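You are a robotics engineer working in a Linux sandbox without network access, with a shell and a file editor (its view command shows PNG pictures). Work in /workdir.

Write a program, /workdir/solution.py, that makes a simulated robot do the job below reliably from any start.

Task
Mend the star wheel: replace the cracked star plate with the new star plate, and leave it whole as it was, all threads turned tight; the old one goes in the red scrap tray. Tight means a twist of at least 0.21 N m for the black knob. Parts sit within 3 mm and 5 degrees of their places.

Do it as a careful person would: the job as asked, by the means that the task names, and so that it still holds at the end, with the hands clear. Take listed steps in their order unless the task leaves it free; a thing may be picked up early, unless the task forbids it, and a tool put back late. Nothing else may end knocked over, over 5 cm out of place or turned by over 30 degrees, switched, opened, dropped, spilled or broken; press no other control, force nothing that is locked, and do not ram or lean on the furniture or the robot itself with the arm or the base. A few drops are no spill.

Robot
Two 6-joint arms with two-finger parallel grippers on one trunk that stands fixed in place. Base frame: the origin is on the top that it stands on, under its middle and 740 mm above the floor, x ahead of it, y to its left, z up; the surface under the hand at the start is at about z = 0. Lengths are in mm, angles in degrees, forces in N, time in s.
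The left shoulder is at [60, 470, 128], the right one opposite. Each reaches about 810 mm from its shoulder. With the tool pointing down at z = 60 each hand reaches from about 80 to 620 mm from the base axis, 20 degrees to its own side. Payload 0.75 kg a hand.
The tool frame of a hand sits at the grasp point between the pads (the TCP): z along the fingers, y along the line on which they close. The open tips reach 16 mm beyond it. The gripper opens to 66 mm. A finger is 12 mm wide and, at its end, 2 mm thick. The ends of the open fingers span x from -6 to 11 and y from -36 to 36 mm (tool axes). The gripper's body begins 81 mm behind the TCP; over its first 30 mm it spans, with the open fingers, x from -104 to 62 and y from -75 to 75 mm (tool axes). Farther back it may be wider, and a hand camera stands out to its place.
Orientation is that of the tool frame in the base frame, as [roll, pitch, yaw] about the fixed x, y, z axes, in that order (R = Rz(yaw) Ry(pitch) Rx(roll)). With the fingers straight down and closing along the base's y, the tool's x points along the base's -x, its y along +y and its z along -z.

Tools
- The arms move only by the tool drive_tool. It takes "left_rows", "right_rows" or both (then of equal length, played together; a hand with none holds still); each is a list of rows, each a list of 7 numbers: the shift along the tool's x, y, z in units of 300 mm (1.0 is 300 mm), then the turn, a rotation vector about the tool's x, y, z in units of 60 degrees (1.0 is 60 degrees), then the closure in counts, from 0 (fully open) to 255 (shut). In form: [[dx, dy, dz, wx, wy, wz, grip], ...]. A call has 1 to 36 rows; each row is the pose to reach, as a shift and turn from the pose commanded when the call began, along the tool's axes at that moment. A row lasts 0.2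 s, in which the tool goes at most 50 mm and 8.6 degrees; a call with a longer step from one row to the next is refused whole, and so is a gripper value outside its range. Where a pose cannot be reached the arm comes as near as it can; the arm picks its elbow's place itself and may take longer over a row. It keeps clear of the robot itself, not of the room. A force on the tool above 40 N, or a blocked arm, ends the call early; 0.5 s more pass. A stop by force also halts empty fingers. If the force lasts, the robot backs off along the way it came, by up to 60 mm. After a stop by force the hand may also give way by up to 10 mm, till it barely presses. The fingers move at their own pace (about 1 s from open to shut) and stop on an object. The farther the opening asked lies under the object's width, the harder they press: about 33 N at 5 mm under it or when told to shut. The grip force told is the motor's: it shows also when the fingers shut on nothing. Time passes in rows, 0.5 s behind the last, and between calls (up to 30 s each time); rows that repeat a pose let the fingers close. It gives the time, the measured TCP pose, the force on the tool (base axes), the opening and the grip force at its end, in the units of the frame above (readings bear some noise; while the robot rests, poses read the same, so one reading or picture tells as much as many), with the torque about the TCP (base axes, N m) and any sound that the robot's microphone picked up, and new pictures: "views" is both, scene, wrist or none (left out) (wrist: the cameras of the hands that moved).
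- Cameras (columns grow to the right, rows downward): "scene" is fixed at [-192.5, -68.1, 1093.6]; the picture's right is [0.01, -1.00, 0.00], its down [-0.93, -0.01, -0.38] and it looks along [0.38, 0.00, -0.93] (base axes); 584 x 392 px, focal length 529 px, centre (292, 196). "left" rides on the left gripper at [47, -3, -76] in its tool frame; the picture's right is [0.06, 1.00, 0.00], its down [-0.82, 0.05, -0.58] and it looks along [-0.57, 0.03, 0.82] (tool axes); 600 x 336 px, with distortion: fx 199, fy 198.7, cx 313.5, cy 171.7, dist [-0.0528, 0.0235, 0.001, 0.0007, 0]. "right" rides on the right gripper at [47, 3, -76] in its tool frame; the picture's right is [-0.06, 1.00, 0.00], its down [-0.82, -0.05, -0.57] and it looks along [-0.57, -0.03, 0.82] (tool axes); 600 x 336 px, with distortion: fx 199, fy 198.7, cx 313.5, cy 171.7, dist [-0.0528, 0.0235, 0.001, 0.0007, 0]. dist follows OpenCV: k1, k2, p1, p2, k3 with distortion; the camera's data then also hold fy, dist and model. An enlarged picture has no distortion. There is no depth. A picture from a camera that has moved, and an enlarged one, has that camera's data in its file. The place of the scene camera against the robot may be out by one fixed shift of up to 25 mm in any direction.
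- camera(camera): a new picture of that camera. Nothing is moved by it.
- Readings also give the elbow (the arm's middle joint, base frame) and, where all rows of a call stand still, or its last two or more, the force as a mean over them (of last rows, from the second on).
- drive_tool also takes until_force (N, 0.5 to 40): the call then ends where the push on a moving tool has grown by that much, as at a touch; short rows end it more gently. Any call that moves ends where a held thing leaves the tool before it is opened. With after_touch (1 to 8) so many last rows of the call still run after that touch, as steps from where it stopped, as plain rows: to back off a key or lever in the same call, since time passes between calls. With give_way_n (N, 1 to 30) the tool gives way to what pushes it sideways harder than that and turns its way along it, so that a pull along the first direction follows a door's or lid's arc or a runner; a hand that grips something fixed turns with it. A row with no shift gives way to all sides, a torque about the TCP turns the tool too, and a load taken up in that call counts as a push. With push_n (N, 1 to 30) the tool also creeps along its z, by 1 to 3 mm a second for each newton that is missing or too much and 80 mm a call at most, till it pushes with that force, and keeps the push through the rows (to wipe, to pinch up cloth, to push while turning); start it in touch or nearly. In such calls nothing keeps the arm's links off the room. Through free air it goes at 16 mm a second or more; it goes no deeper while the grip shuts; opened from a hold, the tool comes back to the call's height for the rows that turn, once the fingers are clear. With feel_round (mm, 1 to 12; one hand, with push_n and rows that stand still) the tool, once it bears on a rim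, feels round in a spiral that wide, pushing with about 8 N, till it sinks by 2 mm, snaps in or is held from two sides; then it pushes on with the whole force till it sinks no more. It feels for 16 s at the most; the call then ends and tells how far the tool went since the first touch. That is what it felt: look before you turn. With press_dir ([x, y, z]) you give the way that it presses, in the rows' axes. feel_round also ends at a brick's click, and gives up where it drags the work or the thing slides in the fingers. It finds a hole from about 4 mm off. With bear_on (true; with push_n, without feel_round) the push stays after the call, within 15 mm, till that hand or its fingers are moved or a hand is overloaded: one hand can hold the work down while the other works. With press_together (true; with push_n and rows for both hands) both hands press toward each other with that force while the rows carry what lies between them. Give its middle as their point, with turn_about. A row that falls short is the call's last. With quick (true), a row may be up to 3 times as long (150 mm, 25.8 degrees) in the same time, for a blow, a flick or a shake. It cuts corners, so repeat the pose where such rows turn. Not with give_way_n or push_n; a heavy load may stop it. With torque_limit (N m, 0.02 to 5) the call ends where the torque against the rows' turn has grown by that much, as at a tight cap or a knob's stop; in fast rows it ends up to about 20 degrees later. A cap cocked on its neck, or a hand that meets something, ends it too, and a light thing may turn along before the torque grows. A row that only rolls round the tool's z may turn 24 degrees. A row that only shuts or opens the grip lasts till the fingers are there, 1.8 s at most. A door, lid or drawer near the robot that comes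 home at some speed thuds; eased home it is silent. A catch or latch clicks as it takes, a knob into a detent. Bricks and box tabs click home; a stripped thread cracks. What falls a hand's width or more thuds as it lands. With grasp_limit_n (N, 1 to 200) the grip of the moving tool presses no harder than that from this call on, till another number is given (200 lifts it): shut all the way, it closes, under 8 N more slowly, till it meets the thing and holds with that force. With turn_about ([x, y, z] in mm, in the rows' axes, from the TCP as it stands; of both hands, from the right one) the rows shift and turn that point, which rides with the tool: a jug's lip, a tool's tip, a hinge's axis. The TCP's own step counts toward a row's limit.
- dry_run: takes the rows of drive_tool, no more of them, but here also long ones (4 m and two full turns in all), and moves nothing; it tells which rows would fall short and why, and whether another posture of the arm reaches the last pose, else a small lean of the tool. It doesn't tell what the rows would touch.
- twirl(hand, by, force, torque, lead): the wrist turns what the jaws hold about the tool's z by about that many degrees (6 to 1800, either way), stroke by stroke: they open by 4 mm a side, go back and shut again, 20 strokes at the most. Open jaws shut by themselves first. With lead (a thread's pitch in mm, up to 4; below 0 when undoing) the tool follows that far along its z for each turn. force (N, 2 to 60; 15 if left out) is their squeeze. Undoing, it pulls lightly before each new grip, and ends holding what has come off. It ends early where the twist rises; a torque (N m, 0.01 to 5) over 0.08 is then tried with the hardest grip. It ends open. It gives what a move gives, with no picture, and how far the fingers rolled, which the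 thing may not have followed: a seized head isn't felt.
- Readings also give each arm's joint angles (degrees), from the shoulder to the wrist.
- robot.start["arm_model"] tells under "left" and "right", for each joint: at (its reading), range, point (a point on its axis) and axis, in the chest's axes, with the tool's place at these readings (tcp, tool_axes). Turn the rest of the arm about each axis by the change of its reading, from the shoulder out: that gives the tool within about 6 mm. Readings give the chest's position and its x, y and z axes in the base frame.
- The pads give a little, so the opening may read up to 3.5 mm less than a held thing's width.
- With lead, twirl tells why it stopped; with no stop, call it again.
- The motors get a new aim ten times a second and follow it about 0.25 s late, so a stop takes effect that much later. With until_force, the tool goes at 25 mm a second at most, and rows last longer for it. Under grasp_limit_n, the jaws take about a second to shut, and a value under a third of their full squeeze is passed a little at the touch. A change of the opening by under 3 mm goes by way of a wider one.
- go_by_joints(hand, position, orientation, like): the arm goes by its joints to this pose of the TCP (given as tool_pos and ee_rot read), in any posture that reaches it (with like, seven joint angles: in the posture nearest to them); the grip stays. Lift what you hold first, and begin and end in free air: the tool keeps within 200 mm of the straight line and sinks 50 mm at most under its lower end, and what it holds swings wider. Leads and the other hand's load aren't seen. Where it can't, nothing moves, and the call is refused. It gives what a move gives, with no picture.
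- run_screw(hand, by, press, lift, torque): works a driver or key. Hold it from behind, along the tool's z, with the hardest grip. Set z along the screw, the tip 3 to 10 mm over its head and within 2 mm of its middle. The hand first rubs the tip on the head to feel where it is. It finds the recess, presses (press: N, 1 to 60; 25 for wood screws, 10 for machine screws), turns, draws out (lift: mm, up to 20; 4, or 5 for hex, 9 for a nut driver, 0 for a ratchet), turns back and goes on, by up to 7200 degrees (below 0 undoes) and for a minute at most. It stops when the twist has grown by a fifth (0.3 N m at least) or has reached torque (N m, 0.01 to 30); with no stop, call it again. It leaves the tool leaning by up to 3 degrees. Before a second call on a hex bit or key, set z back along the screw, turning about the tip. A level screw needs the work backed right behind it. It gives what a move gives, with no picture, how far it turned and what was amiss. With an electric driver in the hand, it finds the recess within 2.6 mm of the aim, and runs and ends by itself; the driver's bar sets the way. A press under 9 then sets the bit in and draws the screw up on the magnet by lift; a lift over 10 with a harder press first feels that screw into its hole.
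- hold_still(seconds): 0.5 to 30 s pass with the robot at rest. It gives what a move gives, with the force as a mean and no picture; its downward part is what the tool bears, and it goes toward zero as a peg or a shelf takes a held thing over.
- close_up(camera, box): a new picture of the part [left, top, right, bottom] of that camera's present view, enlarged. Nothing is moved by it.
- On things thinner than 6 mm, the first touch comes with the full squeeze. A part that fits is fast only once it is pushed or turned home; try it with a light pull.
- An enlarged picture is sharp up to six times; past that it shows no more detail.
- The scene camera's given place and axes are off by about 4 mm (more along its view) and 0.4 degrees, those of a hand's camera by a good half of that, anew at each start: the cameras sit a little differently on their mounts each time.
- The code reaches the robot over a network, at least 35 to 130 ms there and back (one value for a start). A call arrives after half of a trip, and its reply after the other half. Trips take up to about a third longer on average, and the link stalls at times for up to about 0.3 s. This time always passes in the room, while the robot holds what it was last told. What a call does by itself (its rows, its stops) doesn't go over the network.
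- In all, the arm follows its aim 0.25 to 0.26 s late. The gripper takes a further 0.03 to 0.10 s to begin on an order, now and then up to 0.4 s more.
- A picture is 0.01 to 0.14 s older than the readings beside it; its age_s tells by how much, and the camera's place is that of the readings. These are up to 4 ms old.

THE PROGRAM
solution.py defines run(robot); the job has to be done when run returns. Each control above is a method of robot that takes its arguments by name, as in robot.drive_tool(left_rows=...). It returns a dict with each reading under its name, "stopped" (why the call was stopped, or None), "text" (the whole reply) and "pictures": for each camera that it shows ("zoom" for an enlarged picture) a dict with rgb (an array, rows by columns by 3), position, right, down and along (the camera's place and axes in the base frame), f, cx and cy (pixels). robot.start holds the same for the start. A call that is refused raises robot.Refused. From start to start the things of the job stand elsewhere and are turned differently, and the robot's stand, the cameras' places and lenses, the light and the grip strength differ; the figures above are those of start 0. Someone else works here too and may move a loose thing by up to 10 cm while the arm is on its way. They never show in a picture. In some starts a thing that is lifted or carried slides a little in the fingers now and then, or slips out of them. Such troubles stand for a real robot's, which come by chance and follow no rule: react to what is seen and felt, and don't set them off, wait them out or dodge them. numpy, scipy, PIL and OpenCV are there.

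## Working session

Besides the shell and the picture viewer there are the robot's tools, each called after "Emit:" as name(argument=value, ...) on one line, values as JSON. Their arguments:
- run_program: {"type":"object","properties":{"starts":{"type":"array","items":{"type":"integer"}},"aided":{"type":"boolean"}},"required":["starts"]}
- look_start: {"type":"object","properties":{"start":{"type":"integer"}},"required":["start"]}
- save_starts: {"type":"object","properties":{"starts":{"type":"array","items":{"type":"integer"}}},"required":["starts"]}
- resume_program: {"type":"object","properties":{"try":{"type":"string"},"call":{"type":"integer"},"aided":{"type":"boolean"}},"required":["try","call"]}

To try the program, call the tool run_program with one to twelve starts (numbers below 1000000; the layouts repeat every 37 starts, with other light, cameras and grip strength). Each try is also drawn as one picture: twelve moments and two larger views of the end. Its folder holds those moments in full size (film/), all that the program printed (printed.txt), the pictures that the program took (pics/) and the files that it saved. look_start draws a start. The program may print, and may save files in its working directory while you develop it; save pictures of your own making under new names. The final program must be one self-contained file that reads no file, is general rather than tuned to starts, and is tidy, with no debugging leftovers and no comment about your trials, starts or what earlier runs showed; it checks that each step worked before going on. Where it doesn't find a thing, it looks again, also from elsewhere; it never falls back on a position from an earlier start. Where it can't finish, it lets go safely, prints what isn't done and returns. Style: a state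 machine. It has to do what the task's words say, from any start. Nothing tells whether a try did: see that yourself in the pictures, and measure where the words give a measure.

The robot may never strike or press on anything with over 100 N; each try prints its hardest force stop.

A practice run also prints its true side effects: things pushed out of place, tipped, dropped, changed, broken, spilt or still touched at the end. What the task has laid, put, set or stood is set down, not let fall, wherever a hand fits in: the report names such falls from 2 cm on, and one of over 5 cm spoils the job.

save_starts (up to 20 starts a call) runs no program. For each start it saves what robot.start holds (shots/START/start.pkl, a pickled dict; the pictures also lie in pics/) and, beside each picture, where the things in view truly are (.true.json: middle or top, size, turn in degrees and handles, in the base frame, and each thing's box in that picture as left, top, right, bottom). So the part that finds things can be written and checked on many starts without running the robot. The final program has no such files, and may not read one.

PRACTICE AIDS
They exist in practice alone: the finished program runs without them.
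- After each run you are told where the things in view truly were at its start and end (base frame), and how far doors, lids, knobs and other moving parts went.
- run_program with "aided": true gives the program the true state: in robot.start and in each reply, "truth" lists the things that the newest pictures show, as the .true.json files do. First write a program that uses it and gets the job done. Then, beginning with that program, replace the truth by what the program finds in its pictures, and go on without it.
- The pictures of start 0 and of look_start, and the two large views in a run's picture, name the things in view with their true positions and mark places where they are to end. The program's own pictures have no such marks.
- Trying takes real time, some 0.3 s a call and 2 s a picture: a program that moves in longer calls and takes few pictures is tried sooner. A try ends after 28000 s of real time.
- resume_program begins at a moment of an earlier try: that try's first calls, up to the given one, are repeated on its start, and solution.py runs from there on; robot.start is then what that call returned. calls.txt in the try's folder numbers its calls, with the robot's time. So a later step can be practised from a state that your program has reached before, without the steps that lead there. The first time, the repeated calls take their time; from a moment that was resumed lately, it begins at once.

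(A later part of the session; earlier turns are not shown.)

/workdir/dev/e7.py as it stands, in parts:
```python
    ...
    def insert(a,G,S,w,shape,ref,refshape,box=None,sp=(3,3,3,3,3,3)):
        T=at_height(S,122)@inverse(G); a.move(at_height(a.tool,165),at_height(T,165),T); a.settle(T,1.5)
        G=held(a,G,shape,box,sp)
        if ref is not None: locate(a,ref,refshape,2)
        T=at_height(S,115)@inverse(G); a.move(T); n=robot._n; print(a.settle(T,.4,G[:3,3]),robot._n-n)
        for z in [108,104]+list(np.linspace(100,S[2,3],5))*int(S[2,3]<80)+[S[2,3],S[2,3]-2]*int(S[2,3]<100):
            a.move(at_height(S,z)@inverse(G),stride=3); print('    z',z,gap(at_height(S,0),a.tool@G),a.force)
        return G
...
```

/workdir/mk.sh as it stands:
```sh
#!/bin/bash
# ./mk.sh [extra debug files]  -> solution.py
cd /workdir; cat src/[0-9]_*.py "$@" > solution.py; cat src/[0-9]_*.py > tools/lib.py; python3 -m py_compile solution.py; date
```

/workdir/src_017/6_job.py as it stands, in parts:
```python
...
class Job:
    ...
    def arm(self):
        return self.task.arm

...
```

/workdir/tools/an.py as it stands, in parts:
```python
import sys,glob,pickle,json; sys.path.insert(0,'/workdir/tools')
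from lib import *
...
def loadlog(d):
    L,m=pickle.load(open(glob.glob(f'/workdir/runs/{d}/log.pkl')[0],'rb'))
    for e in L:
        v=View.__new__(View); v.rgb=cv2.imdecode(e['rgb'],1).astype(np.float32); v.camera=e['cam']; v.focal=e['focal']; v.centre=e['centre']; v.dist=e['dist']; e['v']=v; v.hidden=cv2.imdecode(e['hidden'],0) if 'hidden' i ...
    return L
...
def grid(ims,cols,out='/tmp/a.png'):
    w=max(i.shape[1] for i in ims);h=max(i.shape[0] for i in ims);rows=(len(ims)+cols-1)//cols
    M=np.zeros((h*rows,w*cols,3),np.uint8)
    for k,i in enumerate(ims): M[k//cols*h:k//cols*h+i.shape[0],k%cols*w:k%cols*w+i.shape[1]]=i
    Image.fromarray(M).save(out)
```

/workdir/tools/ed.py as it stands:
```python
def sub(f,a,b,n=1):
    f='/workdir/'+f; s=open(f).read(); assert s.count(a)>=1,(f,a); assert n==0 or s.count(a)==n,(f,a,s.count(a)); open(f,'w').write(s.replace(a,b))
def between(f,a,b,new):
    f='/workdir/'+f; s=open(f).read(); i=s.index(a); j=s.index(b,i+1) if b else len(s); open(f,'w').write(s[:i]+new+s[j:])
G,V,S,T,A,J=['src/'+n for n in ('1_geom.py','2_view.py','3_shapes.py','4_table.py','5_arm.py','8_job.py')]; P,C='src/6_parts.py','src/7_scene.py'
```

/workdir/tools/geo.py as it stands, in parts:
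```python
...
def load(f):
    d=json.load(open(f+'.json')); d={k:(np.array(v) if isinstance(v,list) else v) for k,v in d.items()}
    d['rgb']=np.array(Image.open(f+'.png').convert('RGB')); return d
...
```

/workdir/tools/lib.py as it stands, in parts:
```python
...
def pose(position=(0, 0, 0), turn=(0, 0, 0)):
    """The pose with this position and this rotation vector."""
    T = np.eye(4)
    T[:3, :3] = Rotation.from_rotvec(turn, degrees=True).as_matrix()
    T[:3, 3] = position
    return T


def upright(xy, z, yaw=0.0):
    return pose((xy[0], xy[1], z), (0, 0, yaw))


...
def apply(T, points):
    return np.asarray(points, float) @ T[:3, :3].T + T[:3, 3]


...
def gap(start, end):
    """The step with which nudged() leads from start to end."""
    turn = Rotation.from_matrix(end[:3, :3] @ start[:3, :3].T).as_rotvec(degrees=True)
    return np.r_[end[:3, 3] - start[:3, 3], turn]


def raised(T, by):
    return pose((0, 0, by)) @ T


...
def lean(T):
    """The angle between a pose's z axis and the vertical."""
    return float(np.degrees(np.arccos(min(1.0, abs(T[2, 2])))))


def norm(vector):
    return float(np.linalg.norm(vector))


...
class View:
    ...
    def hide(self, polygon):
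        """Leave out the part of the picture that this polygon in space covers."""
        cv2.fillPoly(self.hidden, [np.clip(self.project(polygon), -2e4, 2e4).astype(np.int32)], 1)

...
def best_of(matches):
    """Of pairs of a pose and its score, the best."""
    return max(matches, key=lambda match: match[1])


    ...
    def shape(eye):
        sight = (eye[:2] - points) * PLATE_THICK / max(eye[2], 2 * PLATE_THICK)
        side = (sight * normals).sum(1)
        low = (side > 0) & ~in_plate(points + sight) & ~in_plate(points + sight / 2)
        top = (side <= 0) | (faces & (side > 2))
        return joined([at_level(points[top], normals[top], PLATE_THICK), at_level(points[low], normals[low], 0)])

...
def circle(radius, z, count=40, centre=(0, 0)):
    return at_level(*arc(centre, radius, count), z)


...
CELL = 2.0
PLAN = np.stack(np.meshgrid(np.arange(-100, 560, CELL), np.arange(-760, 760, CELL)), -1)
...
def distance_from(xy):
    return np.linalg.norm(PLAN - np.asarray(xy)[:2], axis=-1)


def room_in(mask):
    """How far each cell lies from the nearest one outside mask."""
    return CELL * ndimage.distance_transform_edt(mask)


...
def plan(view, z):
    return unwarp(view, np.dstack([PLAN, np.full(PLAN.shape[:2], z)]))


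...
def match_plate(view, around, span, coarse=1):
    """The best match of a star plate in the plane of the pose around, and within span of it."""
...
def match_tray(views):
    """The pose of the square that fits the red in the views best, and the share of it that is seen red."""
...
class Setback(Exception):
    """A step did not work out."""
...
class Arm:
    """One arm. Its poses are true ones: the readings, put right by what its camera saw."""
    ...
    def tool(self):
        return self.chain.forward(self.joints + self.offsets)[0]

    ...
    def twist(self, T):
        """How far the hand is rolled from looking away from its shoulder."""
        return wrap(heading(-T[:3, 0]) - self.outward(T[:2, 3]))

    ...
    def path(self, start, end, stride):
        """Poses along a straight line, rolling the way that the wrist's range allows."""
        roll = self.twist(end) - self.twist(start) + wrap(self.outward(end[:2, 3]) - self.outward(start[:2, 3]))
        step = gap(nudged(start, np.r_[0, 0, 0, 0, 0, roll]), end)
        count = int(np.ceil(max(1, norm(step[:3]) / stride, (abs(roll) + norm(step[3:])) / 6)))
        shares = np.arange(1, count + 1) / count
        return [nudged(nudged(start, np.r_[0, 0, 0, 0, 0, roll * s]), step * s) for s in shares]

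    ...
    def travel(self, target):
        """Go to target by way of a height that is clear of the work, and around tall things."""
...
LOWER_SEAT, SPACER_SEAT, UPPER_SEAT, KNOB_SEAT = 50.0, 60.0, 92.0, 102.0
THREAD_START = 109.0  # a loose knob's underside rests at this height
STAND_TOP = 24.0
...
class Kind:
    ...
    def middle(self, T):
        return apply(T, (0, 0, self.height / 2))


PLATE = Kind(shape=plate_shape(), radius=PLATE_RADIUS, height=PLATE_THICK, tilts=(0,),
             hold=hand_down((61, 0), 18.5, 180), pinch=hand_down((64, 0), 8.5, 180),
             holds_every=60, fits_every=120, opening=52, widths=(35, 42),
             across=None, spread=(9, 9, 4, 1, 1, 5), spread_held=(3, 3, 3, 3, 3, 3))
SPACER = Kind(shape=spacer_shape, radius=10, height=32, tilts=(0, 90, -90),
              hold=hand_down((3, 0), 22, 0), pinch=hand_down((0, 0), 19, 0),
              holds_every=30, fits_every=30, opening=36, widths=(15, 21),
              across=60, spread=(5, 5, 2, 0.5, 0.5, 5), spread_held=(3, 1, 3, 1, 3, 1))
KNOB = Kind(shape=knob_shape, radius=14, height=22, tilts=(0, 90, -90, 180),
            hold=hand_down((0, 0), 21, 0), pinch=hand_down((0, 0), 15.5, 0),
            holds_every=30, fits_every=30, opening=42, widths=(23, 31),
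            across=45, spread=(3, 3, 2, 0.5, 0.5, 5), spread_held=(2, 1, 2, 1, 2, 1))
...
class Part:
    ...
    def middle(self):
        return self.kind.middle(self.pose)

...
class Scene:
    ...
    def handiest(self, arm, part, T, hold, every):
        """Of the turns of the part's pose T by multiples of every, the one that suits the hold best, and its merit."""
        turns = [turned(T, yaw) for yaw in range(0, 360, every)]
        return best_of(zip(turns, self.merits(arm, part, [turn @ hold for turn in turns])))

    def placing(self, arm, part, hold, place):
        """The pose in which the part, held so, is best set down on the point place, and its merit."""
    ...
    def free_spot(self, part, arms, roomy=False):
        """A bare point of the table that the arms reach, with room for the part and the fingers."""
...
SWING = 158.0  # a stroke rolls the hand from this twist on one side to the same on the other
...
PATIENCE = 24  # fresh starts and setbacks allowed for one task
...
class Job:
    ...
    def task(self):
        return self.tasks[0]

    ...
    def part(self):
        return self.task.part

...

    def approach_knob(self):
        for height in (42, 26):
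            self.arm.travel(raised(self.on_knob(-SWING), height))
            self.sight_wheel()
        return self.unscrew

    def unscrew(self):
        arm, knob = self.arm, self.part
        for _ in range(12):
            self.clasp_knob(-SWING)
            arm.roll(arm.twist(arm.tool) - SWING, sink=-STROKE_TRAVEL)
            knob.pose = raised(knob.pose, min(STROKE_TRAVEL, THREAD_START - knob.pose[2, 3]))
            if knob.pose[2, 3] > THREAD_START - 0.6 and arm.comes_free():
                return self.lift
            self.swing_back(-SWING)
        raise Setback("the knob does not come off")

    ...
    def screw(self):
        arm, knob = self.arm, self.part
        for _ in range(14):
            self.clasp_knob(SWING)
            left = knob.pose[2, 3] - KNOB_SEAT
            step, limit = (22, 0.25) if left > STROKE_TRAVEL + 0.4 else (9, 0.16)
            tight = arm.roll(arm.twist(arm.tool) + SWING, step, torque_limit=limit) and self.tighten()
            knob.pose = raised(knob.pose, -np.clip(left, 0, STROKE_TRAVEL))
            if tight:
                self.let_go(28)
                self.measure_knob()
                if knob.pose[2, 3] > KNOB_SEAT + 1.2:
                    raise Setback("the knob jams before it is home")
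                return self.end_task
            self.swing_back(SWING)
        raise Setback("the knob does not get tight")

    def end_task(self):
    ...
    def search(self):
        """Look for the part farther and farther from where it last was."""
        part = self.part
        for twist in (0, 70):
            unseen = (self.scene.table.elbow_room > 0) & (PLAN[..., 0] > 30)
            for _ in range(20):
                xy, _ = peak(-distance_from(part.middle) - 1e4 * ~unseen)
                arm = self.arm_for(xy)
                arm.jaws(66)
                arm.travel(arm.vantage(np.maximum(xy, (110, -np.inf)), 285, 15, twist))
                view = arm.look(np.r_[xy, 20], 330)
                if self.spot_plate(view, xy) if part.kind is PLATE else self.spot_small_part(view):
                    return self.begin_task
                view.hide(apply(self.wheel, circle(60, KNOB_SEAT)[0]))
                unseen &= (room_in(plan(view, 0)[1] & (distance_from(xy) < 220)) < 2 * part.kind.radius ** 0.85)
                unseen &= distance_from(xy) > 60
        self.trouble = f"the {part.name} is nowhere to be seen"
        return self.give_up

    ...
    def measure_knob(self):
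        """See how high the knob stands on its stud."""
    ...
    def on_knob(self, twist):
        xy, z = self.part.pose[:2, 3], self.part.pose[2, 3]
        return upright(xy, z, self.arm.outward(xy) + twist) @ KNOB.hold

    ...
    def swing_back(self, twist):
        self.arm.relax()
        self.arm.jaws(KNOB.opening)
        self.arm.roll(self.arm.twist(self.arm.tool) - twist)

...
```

```bash
cd /workdir && cat > /tmp/e.py <<'E'
import sys; sys.path.insert(0,'/workdir/tools')
from ed import *
between(J,'    def approach_knob(self):','    def unscrew','''    def approach_knob(self):
        self.arm.travel(raised(self.on_knob(0), 42))
        self.measure_knob()
        screwing = self.task.goal == "wheel" and self.part.pose[2, 3] < THREAD_START - 1
        self.arm.travel(raised(self.on_knob(SWING if screwing else -SWING), 26))
        return self.screw if screwing else self.unscrew

''')
sub(J,'''                if knob.pose[2, 3] > KNOB_SEAT + 1.2:
                    raise Setback("the knob jams before it is home")
                return self.end_task
''','''                if knob.pose[2, 3] < KNOB_SEAT + 1.2:
                    return self.end_task
                break
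''')
sub(J,'''        raise Setback("the knob does not get tight")
''','''        self.trouble = "the knob does not go home"
        self.task.troubles += PATIENCE // 4
        self.swing_back(-SWING)
        return self.unscrew if self.task.troubles <= PATIENCE else self.give_up
''')
sub(J,'''                view.hide(apply(self.wheel, circle(60, KNOB_SEAT)[0]))
                unseen &= (room_in(plan(view, 0)[1] & (distance_from(xy) < 220)) < 2 * part.kind.radius ** 0.85)
                unseen &= distance_from(xy) > 60
''','''                unseen &= distance_from(xy) > 80
                if part.kind is not PLATE:
                    view.hide(apply(self.wheel, circle(70, KNOB_SEAT)[0]))
                    unseen &= room_in(plan(view, 0)[1]) < 25
''')
sub(J,"(110, -np.inf)), 285, 15, twist)","(150, -np.inf)), 285, 20, twist)")
E
python3 /tmp/e.py
cat > dev/dbg2.py <<'E'


import pickle, traceback, io, zlib, time, sys
np.set_printoptions(suppress=True,precision=2,linewidth=200)
LOG=[]; SEEKS=[]
_look=Arm.look
def look(self,*a,**k):
    v=_look(self,*a,**k)
    LOG.append(dict(side=self.side,rgb=cv2.imencode('.png',v.rgb.astype(np.uint8))[1],cam=v.camera,focal=v.focal,centre=v.centre,dist=v.dist,read=self.read,tool=self.tool,joints=self.joints,offsets=self.offsets,mount=self.mount,width=self.width,n=self.robot._n,hidden=cv2.imencode('.png',v.hidden)[1],by=sys._getframe(1).f_code.co_name))
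    v.k=len(LOG)-1
    return v
Arm.look=look
_note=Arm.note
def note(self,r,aimed=None):
    out=_note(self,r,aimed)
    known=('tool_pos','ee_rot','wrist_force','wrist_torque','width','grasp_force','joint angles','elbow','chest','joints allow','mean force','clock','stops so far','taken')
    extra=[l[:110] for l in r['text'].split('\n') if not any(k in l.split(':')[0] for k in known)]
    print('      .',self.robot._n,r['clock'],self.side[0],self.tool[:3,3],'tw',round(self.twist(self.tool)),'ln',round(lean(self.tool),1),'w',self.width,'F',r[self.side+'_wrist_force'],self.torque)
    if extra and r is not self.robot.start: print('   !!',self.robot._n,r['clock'],self.side,self.tool[:3,3],self.width,extra)
    return out
Arm.note=note
_seek=seek
def seek(view,shape,guess,span,spread):
    T,s=_seek(view,shape,guess,span,spread)
    print('    seek',getattr(view,'k',None),sys._getframe(1).f_code.co_name,shape.__name__,round(s,2),gap(guess,T),'->',T[:3,3],round(lean(T),1))
    SEEKS.append((getattr(view,'k',None),sys._getframe(1).f_code.co_name,shape.__name__,view.camera,guess,span,spread,T,s))
    return T,s
def tilt_of(T): return round(float(np.degrees(np.arccos(np.clip(T[2,2],-1,1)))))
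_identify=identify
def identify(view,kind,place):
    t=time.time(); T=_identify(view,kind,place)
    print('    IDENT',view.k,place,None if T is None else (kind.middle(T),tilt_of(T)),round(time.time()-t,1))
    SEEKS.append((view.k,'identify',kind.shape.__name__,place,T))
    return T
_find_plate=find_plate
def find_plate(view,*a):
    t=time.time(); T=_find_plate(view,*a)
    print('    FINDP',view.k,a[0],None if T is None else (PLATE.middle(T),tilt_of(T)),round(time.time()-t,1))
    SEEKS.append((view.k,'find_plate',a,T))
    return T
def shared(rb): return dict(rb=rb,PLATE=PLATE,SPACER=SPACER,KNOB=KNOB,PH=PLATE.hold,SH=SPACER.hold,KH=KNOB.hold,Arm=Arm,Chain=Chain,Part=Part,Task=Task,Scene=Scene,Table=Table)
def dump(job,state):
    rb=job.arms[0].robot; ids={id(v):k for k,v in shared(rb).items()}
    f=io.BytesIO(); p=pickle.Pickler(f); 
    class Pk(pickle.Pickler):
        def persistent_id(self,o): return ids.get(id(o))
    Pk(f).dump((job.__dict__,state)); open(f'state_{rb._n+BASE}.z','wb').write(zlib.compress(f.getvalue()))
RESUME=None; BASE=0
def hook(job,name): pass
def jobrun(robot):
    rb=robot
    if RESUME:
        class Up(pickle.Unpickler):
            def persistent_load(self,k): return shared(rb)[k]
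        d,name=Up(io.BytesIO(zlib.decompress(RESUME))).load()
        self=Job.__new__(Job); self.__dict__=d; state=getattr(self,name)
    else:
        self=Job(robot); state=self.prepare
    while state:
        print('STATE',state.__name__,rb._n,self.task if self.tasks else '',self.part.spot if self.tasks and state.__name__=='lay' else '',
              (self.part.middle,tilt_of(self.part.pose),'hold',180-tilt_of(self.task.hold)) if state.__name__=='pick' else '')
        if state.__name__=='search':
            found={}
            for c in ('scene',self.arm.side):
                for t in rb.camera(camera=c).get('truth',[]):
                    if 'centre' in t and self.part.name.split()[0] in t['name'] and not any(norm(o.middle-t['centre'])<9 for o in self.scene.parts if o is not self.part): found[tuple(t['centre'])]=t.get('tilt')
            print('   TRUTH',self.part.name,found,'last',self.part.middle)
        if state.__name__ in ('search','begin_task'): dump(self,state.__name__)
        hook(self,state.__name__)
        try: state=state()
        except Setback as e:
            self.trouble=str(e); print('SETBACK',rb._n,str(e)[:75],[f.name for f in traceback.extract_tb(e.__traceback__)][1:4]); state=self.recover
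_run=jobrun
def run(robot):
    out=sys.stdout; sys.stdout=open('out.txt','w',buffering=1)
    try: _run(robot)
    except Exception: print(traceback.format_exc()[-1500:]); out.write('EXC\n')
    sys.stdout=out
    pickle.dump((LOG,SEEKS),open('log.pkl','wb'))
E
cat > dev/drop.py <<'E'

# practice only: lets go of carried parts at random moments
DROP=dict(left=None,rng=None,seen=set())
CHANCE=dict(knob=0.3,spacer=0.35,blue=0.4,cracked=0.4,new=0.4)
def hook(job,name):
    rb=job.arms[0].robot
    if DROP['rng'] is None:
        DROP['rng']=np.random.default_rng(int(np.asarray(job.arms[0].lens['rgb']).astype(np.int64).sum())+BASE)
        real=rb.drive_tool
        def drive_tool(**kw):
            key=[k for k in kw if k.endswith('_rows')][0]; rows=kw[key]
            if DROP['left'] is None or rows[0][6]!=255:
                DROP['left']=None; return real(**kw)
            if DROP['left']>=len(rows):
                DROP['left']-=len(rows); return real(**kw)
            k=int(DROP['left']); DROP['left']=None
            g=int(255*(1-(job.arm.width+9)/66))
            new=[list(r) for r in rows[:k+5]]
            new+=[list(new[-1]) for _ in range(min(36,k+5)-len(new))]
            for r in new[k:]: r[6]=g
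            print('   DROP',job.task,'row',k,'of',len(rows))
            real(**{key:new}); r=real(**{key:[[0]*6+[255]]}); r['stopped']='the held thing left the tool'; return r
        rb.drive_tool=drive_tool
    if name=='lift' and id(job.task) not in DROP['seen']:
        DROP['seen'].add(id(job.task)); DROP.setdefault('keep',[]).append(job.task)
        if DROP['rng'].random()<CHANCE[job.part.name.split()[0]]: DROP['left']=DROP['rng'].uniform(3,42)
E
cat > tools/rep.sh <<'E'
#!/bin/bash
for d in /workdir/runs/$1*; do echo "== $(basename $d) tasks done: $(grep -c 'STATE end_task' $d/out.txt)"; grep -e SETBACK -e DROP -e TRUTH -e Error -e 'Not fin' -e mended -e 'IDENT.*array' -e 'FINDP.*array' $d/out.txt | sed -e 's/array//g;s/\.0\([,)]\)/\1/g;s/  */ /g;s/\(\.[0-9]\)[0-9]/\1/g' | cut -c1-${3:-170} | head -${2:-14}; done; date
E
cat > tools/resume.py <<'E'
import sys,base64,glob
d,n=sys.argv[1],int(sys.argv[2])
open('/workdir/dev/res.py','w').write(f"\nimport base64\nBASE={n}\nRESUME=base64.b64decode('{base64.b64encode(open(f'/workdir/runs/{d}/state_{n}.z','rb').read()).decode()}')\n")
E
./mk.sh dev/dbg2.py dev/drop.py
cat > tools/spots.py <<'E'
import sys; sys.path.insert(0,'/workdir/tools')
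from an import *
import types,time
def build(d):
    s=int(d.split('start')[1])%37
    L=loadlog(d); vs=[e['v'] for e in L if e.get('by')=='survey'] or [e['v'] for e in L[10:20]]
    tr=json.load(open(glob.glob(f'/workdir/shots/{s}/pics/*scene*.true.json')[0])); tr=tr if isinstance(tr,list) else tr['things']
    W=np.array([t for t in tr if t['name']=='blue star plate'][0]['centre'][:2])
    class R: start=pickle.load(open(f'/workdir/shots/{s}/start.pkl','rb'))
    arms=[Arm(R,'right'),Arm(R,'left')]
    tray,_=match_tray(vs)
    plates = [match_plate(view, upright(view.camera[:2, 3], STAND_TOP), 280) for view in vs]
    new, score = best_of((T, score * (norm(T[:2, 3] - W) > 130)) for T, score in plates)
    print(d,new[:3,3],round(score,2),[t['centre'] for t in tr if t['name']=='new star plate'])
    sc=Scene(arms,upright(W,0),tray,new,vs)
    for p in sorted(sc.upper, key=lambda part: -part.kind.radius): p.spot=sc.free_spot(p,[arms[1]])
    return sc,vs
if __name__=='__main__':
  ims=[]
  for d in sys.argv[1:]:
    sc,vs=build(d)
    M=np.zeros(PLAN.shape[:2]+(3,)); best=np.full(PLAN.shape[:2],1e9)
    for v in vs:
        im,seen=plan(v,0); dd=np.where(seen,distance_from(v.camera[:3,3]),1e9); M[dd<best]=im[dd<best]; best=np.minimum(best,dd)
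    M[sc.table.bare]*=(0.75,1,0.75); M[sc.table.elbow_room==0]*=(1,.5,1); M=M.astype(np.uint8)
    px=lambda p: tuple(((p[:2]-PLAN[0,0])/CELL).astype(int).tolist())
    for p in sc.upper:
        cv2.circle(M,px(p.spot),int(p.kind.radius/CELL),(255,0,0),1)
    a=sc.arms[1]
    print([(round(sc.handiest(a,p,p.pose,p.kind.hold,p.kind.fits_every)[1]),round(sc.placing(a,p,p.kind.hold,p.spot)[1]),setattr(p,'pose',upright(p.spot,0)))[:2] for p in reversed(sc.upper)])
    cv2.circle(M,px(sc.free_spot(sc.upper[0],[a,a],True)),4,(0,0,255),-1)
    cv2.circle(M,px(sc.free_spot(sc.upper[0],[a,sc.arms[0]],True)),4,(0,0,0),-1)
    ims.append(M[:300:-1])
  grid(ims,4)
E
python3 tools/spots.py 017_start{0,2,3,4,6,8,9,11}
```

```text
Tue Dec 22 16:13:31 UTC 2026
017_start0 [244.25 315.24  24.  ] 0.8 [[247.0, 314.0, 29.0]]
[(-1, 0), (-1, -1), (-1, 0), (-2, -10), (-1, -2), (-1, -19), (-1, 0)]
017_start2 [140.97 221.52  24.  ] 0.87 [[141.0, 220.0, 29.0]]
[(-1, -3), (-1, -5), (-1, -6), (-2, -9), (-1, 0), (-1, 0), (-1, 0)]
017_start3 [233.66 200.42  24.  ] 0.77 [[236.0, 200.0, 29.0]]
[(-1, -1), (-1, -4), (-1, -5), (-2, -8), (-1, -12), (-1, -7), (-1, 0)]
017_start4 [200.67 239.03  24.  ] 0.88 [[205.0, 241.0, 29.0]]
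[(-1, -1), (-1, 0), (-1, -5), (-2, -9), (-1, 0), (-1, 0), (-1, -5)]
017_start6 [257.28 282.79  24.  ] 0.85 [[254.0, 282.0, 29.0]]
[(-1, -1), (-1, 0), (-1, -3), (-2, -9), (-1, 0), (-1, 0), (-1, -1)]
017_start8 [231.74 302.76  24.  ] 0.79 [[225.0, 303.0, 29.0]]
[(-1, -18), (-1, 0), (-1, -9), (-2, -9), (-1, -10), (-1, -11), (-1, -20)]
017_start9 [192.13 225.34  24.  ] 0.87 [[190.0, 224.0, 29.0]]
[(-1, -4), (-1, -5), (-1, -4), (-2, -8), (-1, 0), (-1, 0), (-1, 0)]
017_start11 [118.27 261.55  24.  ] 0.91 [[121.0, 266.0, 29.0]]
[(-1, -6), (-1, 0), (-2, -4), (-2, -8), (-1, 0), (-1, 0), (-2, -1)]
```

View /tmp/a.png

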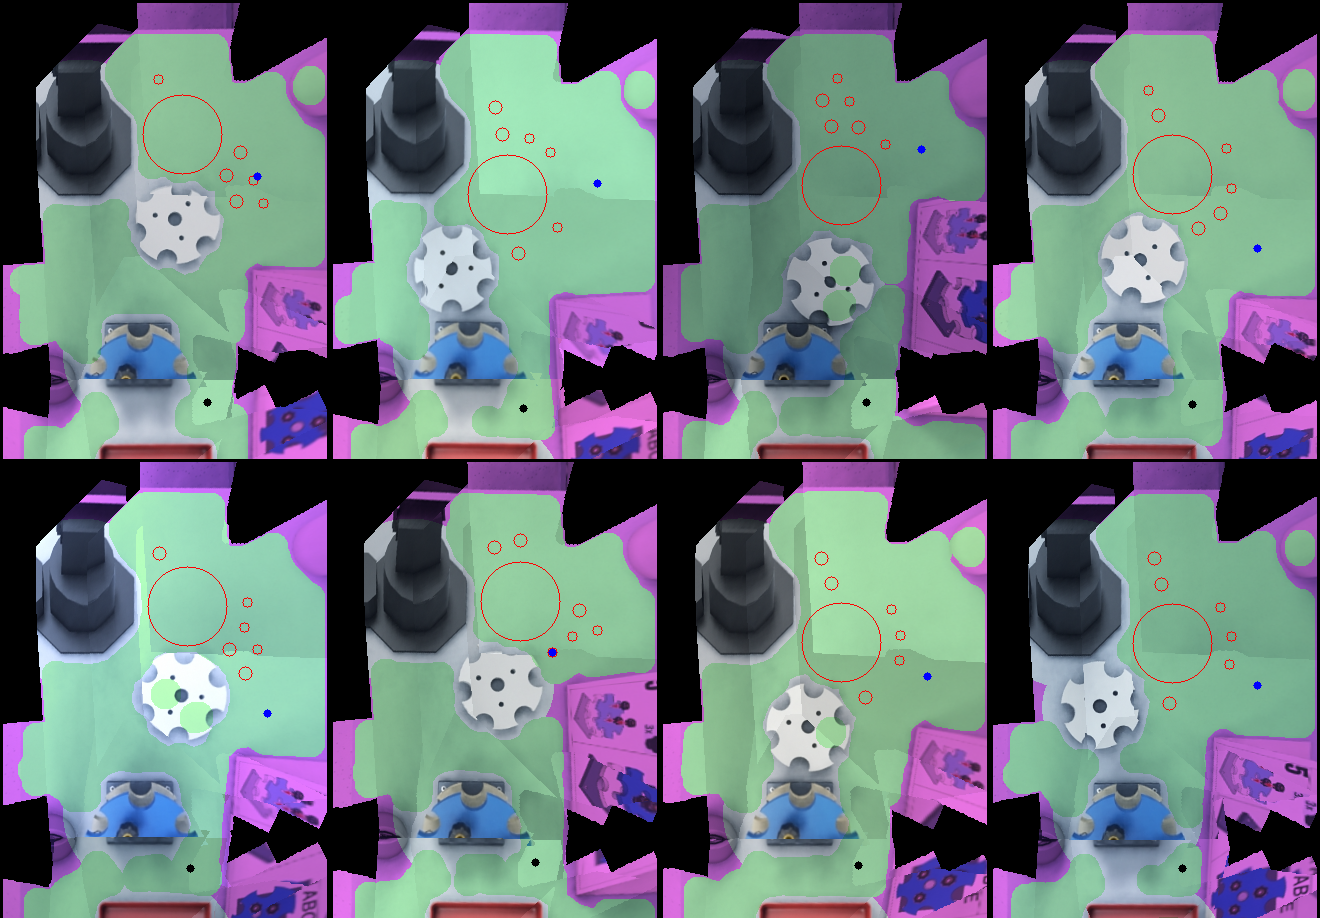

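```bash
cd /workdir
./mk.sh dev/dbg2.py dev/drop.py
```

```text
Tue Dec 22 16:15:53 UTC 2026
```

Emit:
run_program(starts=[0,1,2,3,4,5,6,7,8,10,12,13], aided=true)

```text
start 0: the program ran to its end; ended at 1180 s after 874 calls; force stops 2, the hardest at 42 N; side effects: none; picture: runs/019_start0/film.png
truly, at the start (base frame, mm): new star plate middle [247.0, 314.0, 29.0], turned -41.0 degrees; blue star plate middle [175.0, 50.0, 97.0], turned -90.0 degrees; black knob middle [211.0, 50.0, 113.0], turned -90.0 degrees; black knob middle [157.0, 81.0, 113.0], turned -90.0 degrees; black knob middle [157.0, 19.0, 113.0], turned -90.0 degrees; cracked star plate middle [175.0, 50.0, 55.0], turned -90.0 degrees; red scrap tray top [205.0, -240.0, 4.0], turned -180.0 degrees; plate stand middle [247.0, 314.0, 12.0], turned -61.0 degrees; star wheel leaflet middle [495.0, 7.0, 133.0], turned -91.0 degrees; masking tape middle [535.0, -450.0, 13.0], turned -90.0 degrees; red scrap tray middle [205.0, -240.0, 14.0], turned -90.0 degrees
truly, at the end (base frame, mm): new star plate middle [253.0, 299.0, 29.0], turned -46.0 degrees; blue star plate middle [266.0, 487.0, 5.0], turned -106.0 degrees; spacer middle [211.0, 50.0, 76.0], turned -90.0 degrees; spacer middle [157.0, 81.0, 76.0], turned -90.0 degrees; spacer middle [237.0, 235.0, 16.0], turned 144.0 degrees; black knob middle [343.0, 400.0, 11.0], turned 7.0 degrees; black knob middle [401.0, 352.0, 14.0], turned -84.0 degrees; black knob middle [377.0, 443.0, 11.0], turned -133.0 degrees; cracked star plate middle [175.0, 50.0, 55.0], turned -90.0 degrees; red scrap tray top [205.0, -240.0, 4.0], turned -180.0 degrees; plate stand middle [248.0, 340.0, 12.0], turned -65.0 degrees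; paper towel roll middle [535.0, 580.0, 115.0], turned -90.0 degrees; red scrap tray middle [205.0, -240.0, 14.0], turned -90.0 degrees; masking tape middle [535.0, -450.0, 13.0], turned -90.0 degrees

start 1: the program ran to its end; ended at 540 s after 365 calls; force stops 0; side effects: none; picture: runs/019_start1/film.png
truly, at the start (base frame, mm): new star plate middle [226.0, 215.0, 29.0], turned -92.0 degrees; blue star plate middle [175.0, 50.0, 97.0], turned -90.0 degrees; black knob middle [211.0, 50.0, 113.0], turned -90.0 degrees; black knob middle [157.0, 81.0, 113.0], turned -90.0 degrees; black knob middle [157.0, 19.0, 113.0], turned -90.0 degrees; cracked star plate middle [175.0, 50.0, 55.0], turned -90.0 degrees; red scrap tray top [205.0, -240.0, 4.0], turned 180.0 degrees; star wheel leaflet middle [483.0, 72.0, 133.0], turned -84.0 degrees; plate stand middle [226.0, 215.0, 12.0], turned -112.0 degrees; red scrap tray middle [205.0, -240.0, 14.0], turned -90.0 degrees
truly, at the end (base frame, mm): new star plate middle [226.0, 215.0, 29.0], turned -92.0 degrees; blue star plate middle [175.0, 50.0, 97.0], turned -90.0 degrees; spacer middle [157.0, 19.0, 76.0], turned -90.0 degrees; black knob middle [211.0, 50.0, 113.0], turned -90.0 degrees; black knob middle [157.0, 81.0, 113.0], turned -90.0 degrees; cracked star plate middle [175.0, 50.0, 55.0], turned -90.0 degrees; red scrap tray top [205.0, -240.0, 4.0], turned 180.0 degrees; paper towel roll middle [535.0, 580.0, 115.0], turned -90.0 degrees; red scrap tray middle [205.0, -240.0, 14.0], turned -90.0 degrees; masking tape middle [535.0, -450.0, 13.0], turned -90.0 degrees; plate stand middle [226.0, 215.0, 12.0], turned -112.0 degrees

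start 2: the program ran to its end; ended at 875 s after 679 calls; force stops 3, the hardest at 40 N; side effects: none; picture: runs/019_start2/film.png
truly, at the start (base frame, mm): new star plate middle [141.0, 220.0, 29.0], turned -88.0 degrees; blue star plate middle [175.0, 50.0, 97.0], turned -90.0 degrees; black knob middle [211.0, 50.0, 113.0], turned -90.0 degrees; black knob middle [157.0, 81.0, 113.0], turned -90.0 degrees; black knob middle [157.0, 19.0, 113.0], turned -90.0 degrees; cracked star plate middle [175.0, 50.0, 55.0], turned -90.0 degrees; red scrap tray top [205.0, -240.0, 4.0], turned 180.0 degrees; star wheel leaflet middle [454.0, -41.0, 133.0], turned -86.0 degrees; plate stand middle [141.0, 220.0, 12.0], turned -108.0 degrees; red scrap tray middle [205.0, -240.0, 14.0], turned -90.0 degrees; paper towel roll middle [535.0, 580.0, 115.0], turned -90.0 degrees
truly, at the end (base frame, mm):

start 3: the program ran to its end; ended at 992 s after 653 calls; force stops 2, the hardest at 46 N; side effects: none; picture: runs/019_start3/film.png
truly, at the start (base frame, mm): new star plate middle [236.0, 200.0, 29.0], turned -107.0 degrees; blue star plate middle [175.0, 50.0, 97.0], turned -90.0 degrees; black knob middle [211.0, 50.0, 113.0], turned -90.0 degrees; black knob middle [157.0, 81.0, 113.0], turned -90.0 degrees; black knob middle [157.0, 19.0, 113.0], turned -90.0 degrees; cracked star plate middle [175.0, 50.0, 55.0], turned -90.0 degrees; red scrap tray top [205.0, -240.0, 4.0], turned 180.0 degrees; star wheel leaflet middle [498.0, 137.0, 133.0], turned -93.0 degrees; plate stand middle [236.0, 200.0, 12.0], turned -127.0 degrees; red scrap tray middle [205.0, -240.0, 14.0], turned -90.0 degrees
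truly, at the end (base frame, mm): new star plate middle [236.0, 200.0, 29.0], turned -107.0 degrees; blue star plate middle [175.0, 50.0, 97.0], turned -89.0 degrees; black knob middle [121.0, 283.0, 13.0], turned 134.0 degrees; black knob middle [223.0, 554.0, 11.0], turned -90.0 degrees; black knob middle [295.0, 504.0, 11.0], turned -116.0 degrees; cracked star plate middle [175.0, 49.0, 55.0], turned -89.0 degrees; red scrap tray top [205.0, -240.0, 4.0], turned 180.0 degrees; red scrap tray middle [205.0, -240.0, 14.0], turned -90.0 degrees; masking tape middle [535.0, -450.0, 13.0], turned -90.0 degrees; plate stand middle [236.0, 200.0, 12.0], turned -127.0 degrees; star wheel leaflet middle [510.0, 137.0, 133.0], turned -91.0 degrees

start 4: the program ran to its end; ended at 734 s after 576 calls; force stops 0; side effects: none; picture: runs/019_start4/film.png
truly, at the start (base frame, mm): new star plate middle [205.0, 241.0, 29.0], turned -47.0 degrees; blue star plate middle [175.0, 50.0, 97.0], turned -90.0 degrees; black knob middle [211.0, 50.0, 113.0], turned -90.0 degrees; black knob middle [157.0, 81.0, 113.0], turned -90.0 degrees; black knob middle [157.0, 19.0, 113.0], turned -90.0 degrees; cracked star plate middle [175.0, 50.0, 55.0], turned -90.0 degrees; red scrap tray top [205.0, -240.0, 4.0], turned 180.0 degrees; star wheel leaflet middle [481.0, -47.0, 133.0], turned -91.0 degrees; plate stand middle [205.0, 241.0, 12.0], turned -67.0 degrees; red scrap tray middle [205.0, -240.0, 14.0], turned -90.0 degrees
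truly, at the end (base frame, mm): new star plate middle [205.0, 241.0, 29.0], turned -47.0 degrees; blue star plate middle [267.0, 413.0, 5.0], turned -120.0 degrees; spacer middle [366.0, 334.0, 16.0], turned -76.0 degrees; spacer middle [386.0, 382.0, 16.0], turned -41.0 degrees; spacer middle [387.0, 432.0, 16.0], turned 0.0 degrees; black knob middle [237.0, 530.0, 11.0], turned -107.0 degrees; black knob middle [318.0, 303.0, 11.0], turned 180.0 degrees; cracked star plate middle [175.0, 49.0, 55.0], turned -90.0 degrees; red scrap tray top [205.0, -240.0, 4.0], turned 180.0 degrees; paper towel roll middle [535.0, 580.0, 115.0], turned -90.0 degrees; masking tape middle [535.0, -450.0, 13.0], turned -90.0 degrees; red scrap tray middle [205.0, -240.0, 14.0], turned -90.0 degrees; plate stand middle [205.0, 241.0, 12.0], turned -67.0 degrees

start 5: the program ran to its end; ended at 816 s after 619 calls; force stops 0; side effects: none; picture: runs/019_start5/film.png
truly, at the start (base frame, mm): new star plate middle [166.0, 215.0, 29.0], turned -95.0 degrees; blue star plate middle [175.0, 50.0, 97.0], turned -90.0 degrees; spacer middle [211.0, 50.0, 76.0], turned -90.0 degrees; spacer middle [157.0, 81.0, 76.0], turned -90.0 degrees; spacer middle [157.0, 19.0, 76.0], turned -90.0 degrees; black knob middle [211.0, 50.0, 113.0], turned -90.0 degrees; black knob middle [157.0, 81.0, 113.0], turned -90.0 degrees; black knob middle [157.0, 19.0, 113.0], turned -90.0 degrees; cracked star plate middle [175.0, 50.0, 55.0], turned -90.0 degrees; red scrap tray top [205.0, -240.0, 4.0], turned 180.0 degrees; star wheel leaflet middle [488.0, 74.0, 133.0], turned -87.0 degrees; plate stand middle [166.0, 215.0, 12.0], turned -115.0 degrees; red scrap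 tray middle [205.0, -240.0, 14.0], turned -90.0 degrees
truly, at the end (base frame, mm): new star plate middle [166.0, 215.0, 29.0], turned -95.0 degrees; blue star plate middle [263.0, 380.0, 5.0], turned -120.0 degrees; spacer middle [347.0, 467.0, 16.0], turned -24.0 degrees; spacer middle [280.0, 546.0, 16.0], turned -29.0 degrees; spacer middle [438.0, 406.0, 16.0], turned 98.0 degrees; black knob middle [245.0, 497.0, 11.0], turned -116.0 degrees; black knob middle [229.0, 550.0, 11.0], turned -100.0 degrees; black knob middle [299.0, 494.0, 11.0], turned -117.0 degrees; cracked star plate middle [175.0, 49.0, 55.0], turned -90.0 degrees; red scrap tray top [205.0, -240.0, 4.0], turned 180.0 degrees; paper towel roll middle [535.0, 580.0, 115.0], turned -90.0 degrees; masking tape middle [535.0, -450.0, 13.0], turned -90.0 degrees; red scrap tray middle [205.0, -240.0, 14.0], turned -90.0 degrees; plate stand middle [166.0, 215.0, 12.0], turned -115.0 degrees

start 6: the program ran to its end; ended at 1448 s after 1040 calls; force stops 0; side effects: none; picture: runs/019_start6/film.png
truly, at the start (base frame, mm): new star plate middle [254.0, 282.0, 29.0], turned -94.0 degrees; blue star plate middle [175.0, 50.0, 97.0], turned -90.0 degrees; black knob middle [211.0, 50.0, 113.0], turned -90.0 degrees; black knob middle [157.0, 81.0, 113.0], turned -90.0 degrees; black knob middle [157.0, 19.0, 113.0], turned -90.0 degrees; cracked star plate middle [175.0, 50.0, 55.0], turned -90.0 degrees; red scrap tray top [205.0, -240.0, 4.0], turned 180.0 degrees; star wheel leaflet middle [446.0, -50.0, 133.0], turned -94.0 degrees; plate stand middle [254.0, 282.0, 12.0], turned -114.0 degrees; red scrap tray middle [205.0, -240.0, 14.0], turned -90.0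 degrees
truly, at the end (base frame, mm): new star plate middle [175.0, 51.0, 55.0], turned -90.0 degrees; blue star plate middle [175.0, 50.0, 97.0], turned -90.0 degrees; black knob middle [211.0, 50.0, 113.0], turned -25.0 degrees; black knob middle [157.0, 81.0, 113.0], turned 2.0 degrees; black knob middle [157.0, 19.0, 113.0], turned 4.0 degrees; cracked star plate middle [206.0, -236.0, 9.0], turned -90.0 degrees; red scrap tray top [205.0, -240.0, 4.0], turned 180.0 degrees; plate stand middle [254.0, 282.0, 12.0], turned -114.0 degrees; red scrap tray middle [205.0, -240.0, 14.0], turned -90.0 degrees; masking tape middle [535.0, -450.0, 13.0], turned -90.0 degrees

start 7: the program ran to its end; ended at 623 s after 451 calls; force stops 7, the hardest at 52 N; side effects: none; picture: runs/019_start7/film.png
truly, at the start (base frame, mm): new star plate middle [109.0, 277.0, 29.0], turned -83.0 degrees; blue star plate middle [175.0, 50.0, 97.0], turned -90.0 degrees; black knob middle [211.0, 50.0, 113.0], turned -90.0 degrees; black knob middle [157.0, 81.0, 113.0], turned -90.0 degrees; black knob middle [157.0, 19.0, 113.0], turned -90.0 degrees; cracked star plate middle [175.0, 50.0, 55.0], turned -90.0 degrees; red scrap tray top [205.0, -240.0, 4.0], turned -180.0 degrees; star wheel leaflet middle [425.0, 113.0, 133.0], turned -83.0 degrees; plate stand middle [109.0, 277.0, 12.0], turned -103.0 degrees; masking tape middle [535.0, -450.0, 13.0], turned -90.0 degrees; red scrap tray middle [205.0, -240.0, 14.0], turned -90.0 degrees; paper towel roll middle [535.0, 580.0, 115.0], turned -90.0 degrees
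truly, at the end (base frame, mm): new star plate middle [63.0, 247.0, 29.0], turned -131.0 degrees; blue star plate middle [175.0, 50.0, 97.0], turned -90.0 degrees; spacer middle [157.0, 19.0, 76.0], turned -90.0 degrees; black knob middle [211.0, 50.0, 113.0], turned -90.0 degrees; black knob middle [157.0, 81.0, 113.0], turned -88.0 degrees; black knob middle [274.0, 607.0, 13.0], turned 25.0 degrees; cracked star plate middle [175.0, 50.0, 55.0], turned -90.0 degrees; red scrap tray top [205.0, -240.0, 4.0], turned -180.0 degrees; paper towel roll middle [535.0, 580.0, 115.0], turned -90.0 degrees; red scrap tray middle [205.0, -240.0, 14.0], turned -90.0 degrees; star wheel leaflet middle [396.0, 158.0, 26.0], turned 39.0 degrees; masking tape middle [535.0, -450.0, 13.0], turned -90.0 degrees; plate stand middle [99.0, 272.0, 12.0], turned -107.0 degrees

start 8: the program ran to its end; ended at 510 s after 398 calls; force stops 11, the hardest at 45 N; side effects: none; picture: runs/019_start8/film.png
truly, at the start (base frame, mm): new star plate middle [225.0, 303.0, 29.0], turned -49.0 degrees; blue star plate middle [175.0, 50.0, 97.0], turned -90.0 degrees; black knob middle [211.0, 50.0, 113.0], turned -90.0 degrees; black knob middle [157.0, 81.0, 113.0], turned -90.0 degrees; black knob middle [157.0, 19.0, 113.0], turned -90.0 degrees; cracked star plate middle [175.0, 50.0, 55.0], turned -90.0 degrees; red scrap tray top [205.0, -240.0, 4.0], turned 180.0 degrees; star wheel leaflet middle [469.0, 102.0, 133.0], turned -87.0 degrees; plate stand middle [225.0, 303.0, 12.0], turned -69.0 degrees; red scrap tray middle [205.0, -240.0, 14.0], turned -90.0 degrees
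truly, at the end (base frame, mm): new star plate middle [225.0, 303.0, 29.0], turned -49.0 degrees; blue star plate middle [175.0, 50.0, 97.0], turned -90.0 degrees; black knob middle [211.0, 50.0, 113.0], turned -90.0 degrees; black knob middle [157.0, 81.0, 113.0], turned -90.0 degrees; black knob middle [478.0, 466.0, 11.0], turned 38.0 degrees; cracked star plate middle [175.0, 50.0, 55.0], turned -90.0 degrees; red scrap tray top [205.0, -240.0, 4.0], turned 180.0 degrees; plate stand middle [225.0, 303.0, 12.0], turned -69.0 degrees; paper towel roll middle [543.0, 596.0, 115.0], turned -89.0 degrees; red scrap tray middle [205.0, -240.0, 14.0], turned -90.0 degrees; masking tape middle [535.0, -450.0, 13.0], turned -90.0 degrees; star wheel leaflet middle [469.0, 102.0, 133.0], turned -87.0 degrees

start 10: the program ran to its end; ended at 1855 s after 1459 calls; force stops 22, the hardest at 85 N; side effects: none; picture: runs/019_start10/film.png
truly, at the start (base frame, mm): new star plate middle [29.0, 248.0, 29.0], turned -52.0 degrees; blue star plate middle [125.0, 100.0, 97.0], turned -90.0 degrees; black knob middle [161.0, 100.0, 113.0], turned -90.0 degrees; black knob middle [107.0, 131.0, 113.0], turned -90.0 degrees; black knob middle [107.0, 69.0, 113.0], turned -90.0 degrees; cracked star plate middle [125.0, 100.0, 55.0], turned -90.0 degrees; red scrap tray top [155.0, -190.0, 4.0], turned -180.0 degrees; paper towel roll middle [485.0, 630.0, 115.0], turned -90.0 degrees; masking tape middle [485.0, -400.0, 13.0], turned -90.0 degrees; parts bin middle [445.0, -770.0, 63.0], turned -90.0 degrees; red scrap tray middle [155.0, -190.0, 14.0], turned -90.0 degrees
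truly, at the end (base frame, mm): new star plate middle [125.0, 99.0, 55.0], turned -90.0 degrees; blue star plate middle [214.0, 324.0, 5.0], turned 0.0 degrees; spacer middle [294.0, 465.0, 16.0], turned -29.0 degrees; spacer middle [321.0, 374.0, 16.0], turned -134.0 degrees; black knob middle [246.0, 441.0, 11.0], turned -131.0 degrees; black knob middle [245.0, 493.0, 11.0], turned -104.0 degrees; black knob middle [230.0, 547.0, 11.0], turned -91.0 degrees; cracked star plate middle [155.0, -186.0, 9.0], turned -76.0 degrees; red scrap tray top [155.0, -190.0, 4.0], turned -180.0 degrees; paper towel roll middle [485.0, 630.0, 115.0], turned -90.0 degrees; masking tape middle [485.0, -400.0, 13.0], turned -90.0 degrees; red scrap tray middle [155.0, -190.0, 14.0], turned -90.0 degrees; parts bin middle [445.0, -770.0, 63.0], turned -90.0 degrees; plate stand middle [29.0, 248.0, 12.0], turned -72.0 degrees

start 12: the program ran to its end; ended at 824 s after 621 calls; force stops 0; side effects: none; picture: runs/019_start12/film.png
truly, at the start (base frame, mm): new star plate middle [231.0, 347.0, 29.0], turned -42.0 degrees; blue star plate middle [175.0, 50.0, 97.0], turned -90.0 degrees; black knob middle [211.0, 50.0, 113.0], turned -90.0 degrees; black knob middle [157.0, 81.0, 113.0], turned -90.0 degrees; black knob middle [157.0, 19.0, 113.0], turned -90.0 degrees; cracked star plate middle [175.0, 50.0, 55.0], turned -90.0 degrees; red scrap tray top [205.0, -240.0, 4.0], turned 180.0 degrees; star wheel leaflet middle [485.0, 161.0, 133.0], turned -84.0 degrees; plate stand middle [231.0, 347.0, 12.0], turned -62.0 degrees; red scrap tray middle [205.0, -240.0, 14.0], turned -90.0 degrees; paper towel roll middle [535.0, 580.0, 115.0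], turned -90.0 degrees
truly, at the end (base frame, mm): new star plate middle [231.0, 347.0, 29.0], turned -43.0 degrees; blue star plate middle [258.0, 553.0, 5.0], turned 1.0 degrees; spacer middle [211.0, 50.0, 76.0], turned -90.0 degrees; spacer middle [157.0, 81.0, 76.0], turned -90.0 degrees; spacer middle [297.0, 422.0, 9.0], turned 45.0 degrees; black knob middle [372.0, 480.0, 11.0], turned -134.0 degrees; black knob middle [307.0, 226.0, 11.0], turned 106.0 degrees; black knob middle [338.0, 438.0, 11.0], turned 0.0 degrees; cracked star plate middle [175.0, 50.0, 55.0], turned -90.0 degrees; red scrap tray top [205.0, -240.0, 4.0], turned 180.0 degrees; plate stand middle [231.0, 347.0, 12.0], turned -62.0 degrees; paper towel roll middle [535.0, 580.0, 115.0], turned -90.0 degrees; red scrap tray middle [205.0, -240.0, 14.0], turned -90.0 degrees; masking tape middle [535.0, -450.0, 13.0], turned -90.0 degrees; star wheel leaflet middle [485.0, 161.0, 133.0], turned -84.0 degrees

start 13: the program ran to its end; ended at 1829 s after 1348 calls; force stops 8, the hardest at 48 N; side effects: wheel bench kitchen roll was pushed out of place; picture: runs/019_start13/film.png
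truly, at the start (base frame, mm): new star plate middle [253.0, 343.0, 29.0], turned -37.0 degrees; blue star plate middle [175.0, 50.0, 97.0], turned -90.0 degrees; black knob middle [211.0, 50.0, 113.0], turned -90.0 degrees; black knob middle [157.0, 81.0, 113.0], turned -90.0 degrees; black knob middle [157.0, 19.0, 113.0], turned -90.0 degrees; cracked star plate middle [175.0, 50.0, 55.0], turned -90.0 degrees; red scrap tray top [205.0, -240.0, 4.0], turned 180.0 degrees; star wheel leaflet middle [504.0, 13.0, 133.0], turned -87.0 degrees; plate stand middle [253.0, 343.0, 12.0], turned -57.0 degrees; red scrap tray middle [205.0, -240.0, 14.0], turned -90.0 degrees
truly, at the end (base frame, mm): new star plate middle [175.0, 51.0, 55.0], turned 150.0 degrees; blue star plate middle [175.0, 51.0, 97.0], turned -90.0 degrees; black knob middle [211.0, 50.0, 113.0], turned 118.0 degrees; black knob middle [157.0, 81.0, 113.0], turned -47.0 degrees; black knob middle [438.0, 326.0, 14.0], turned 88.0 degrees; cracked star plate middle [208.0, -239.0, 9.0], turned -90.0 degrees; red scrap tray top [205.0, -240.0, 4.0], turned 180.0 degrees; plate stand middle [253.0, 343.0, 12.0], turned -57.0 degrees; paper towel roll middle [551.0, 599.0, 115.0], turned -131.0 degrees; red scrap tray middle [205.0, -240.0, 14.0], turned -90.0 degrees; masking tape middle [535.0, -450.0, 13.0], turned -90.0 degrees
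```

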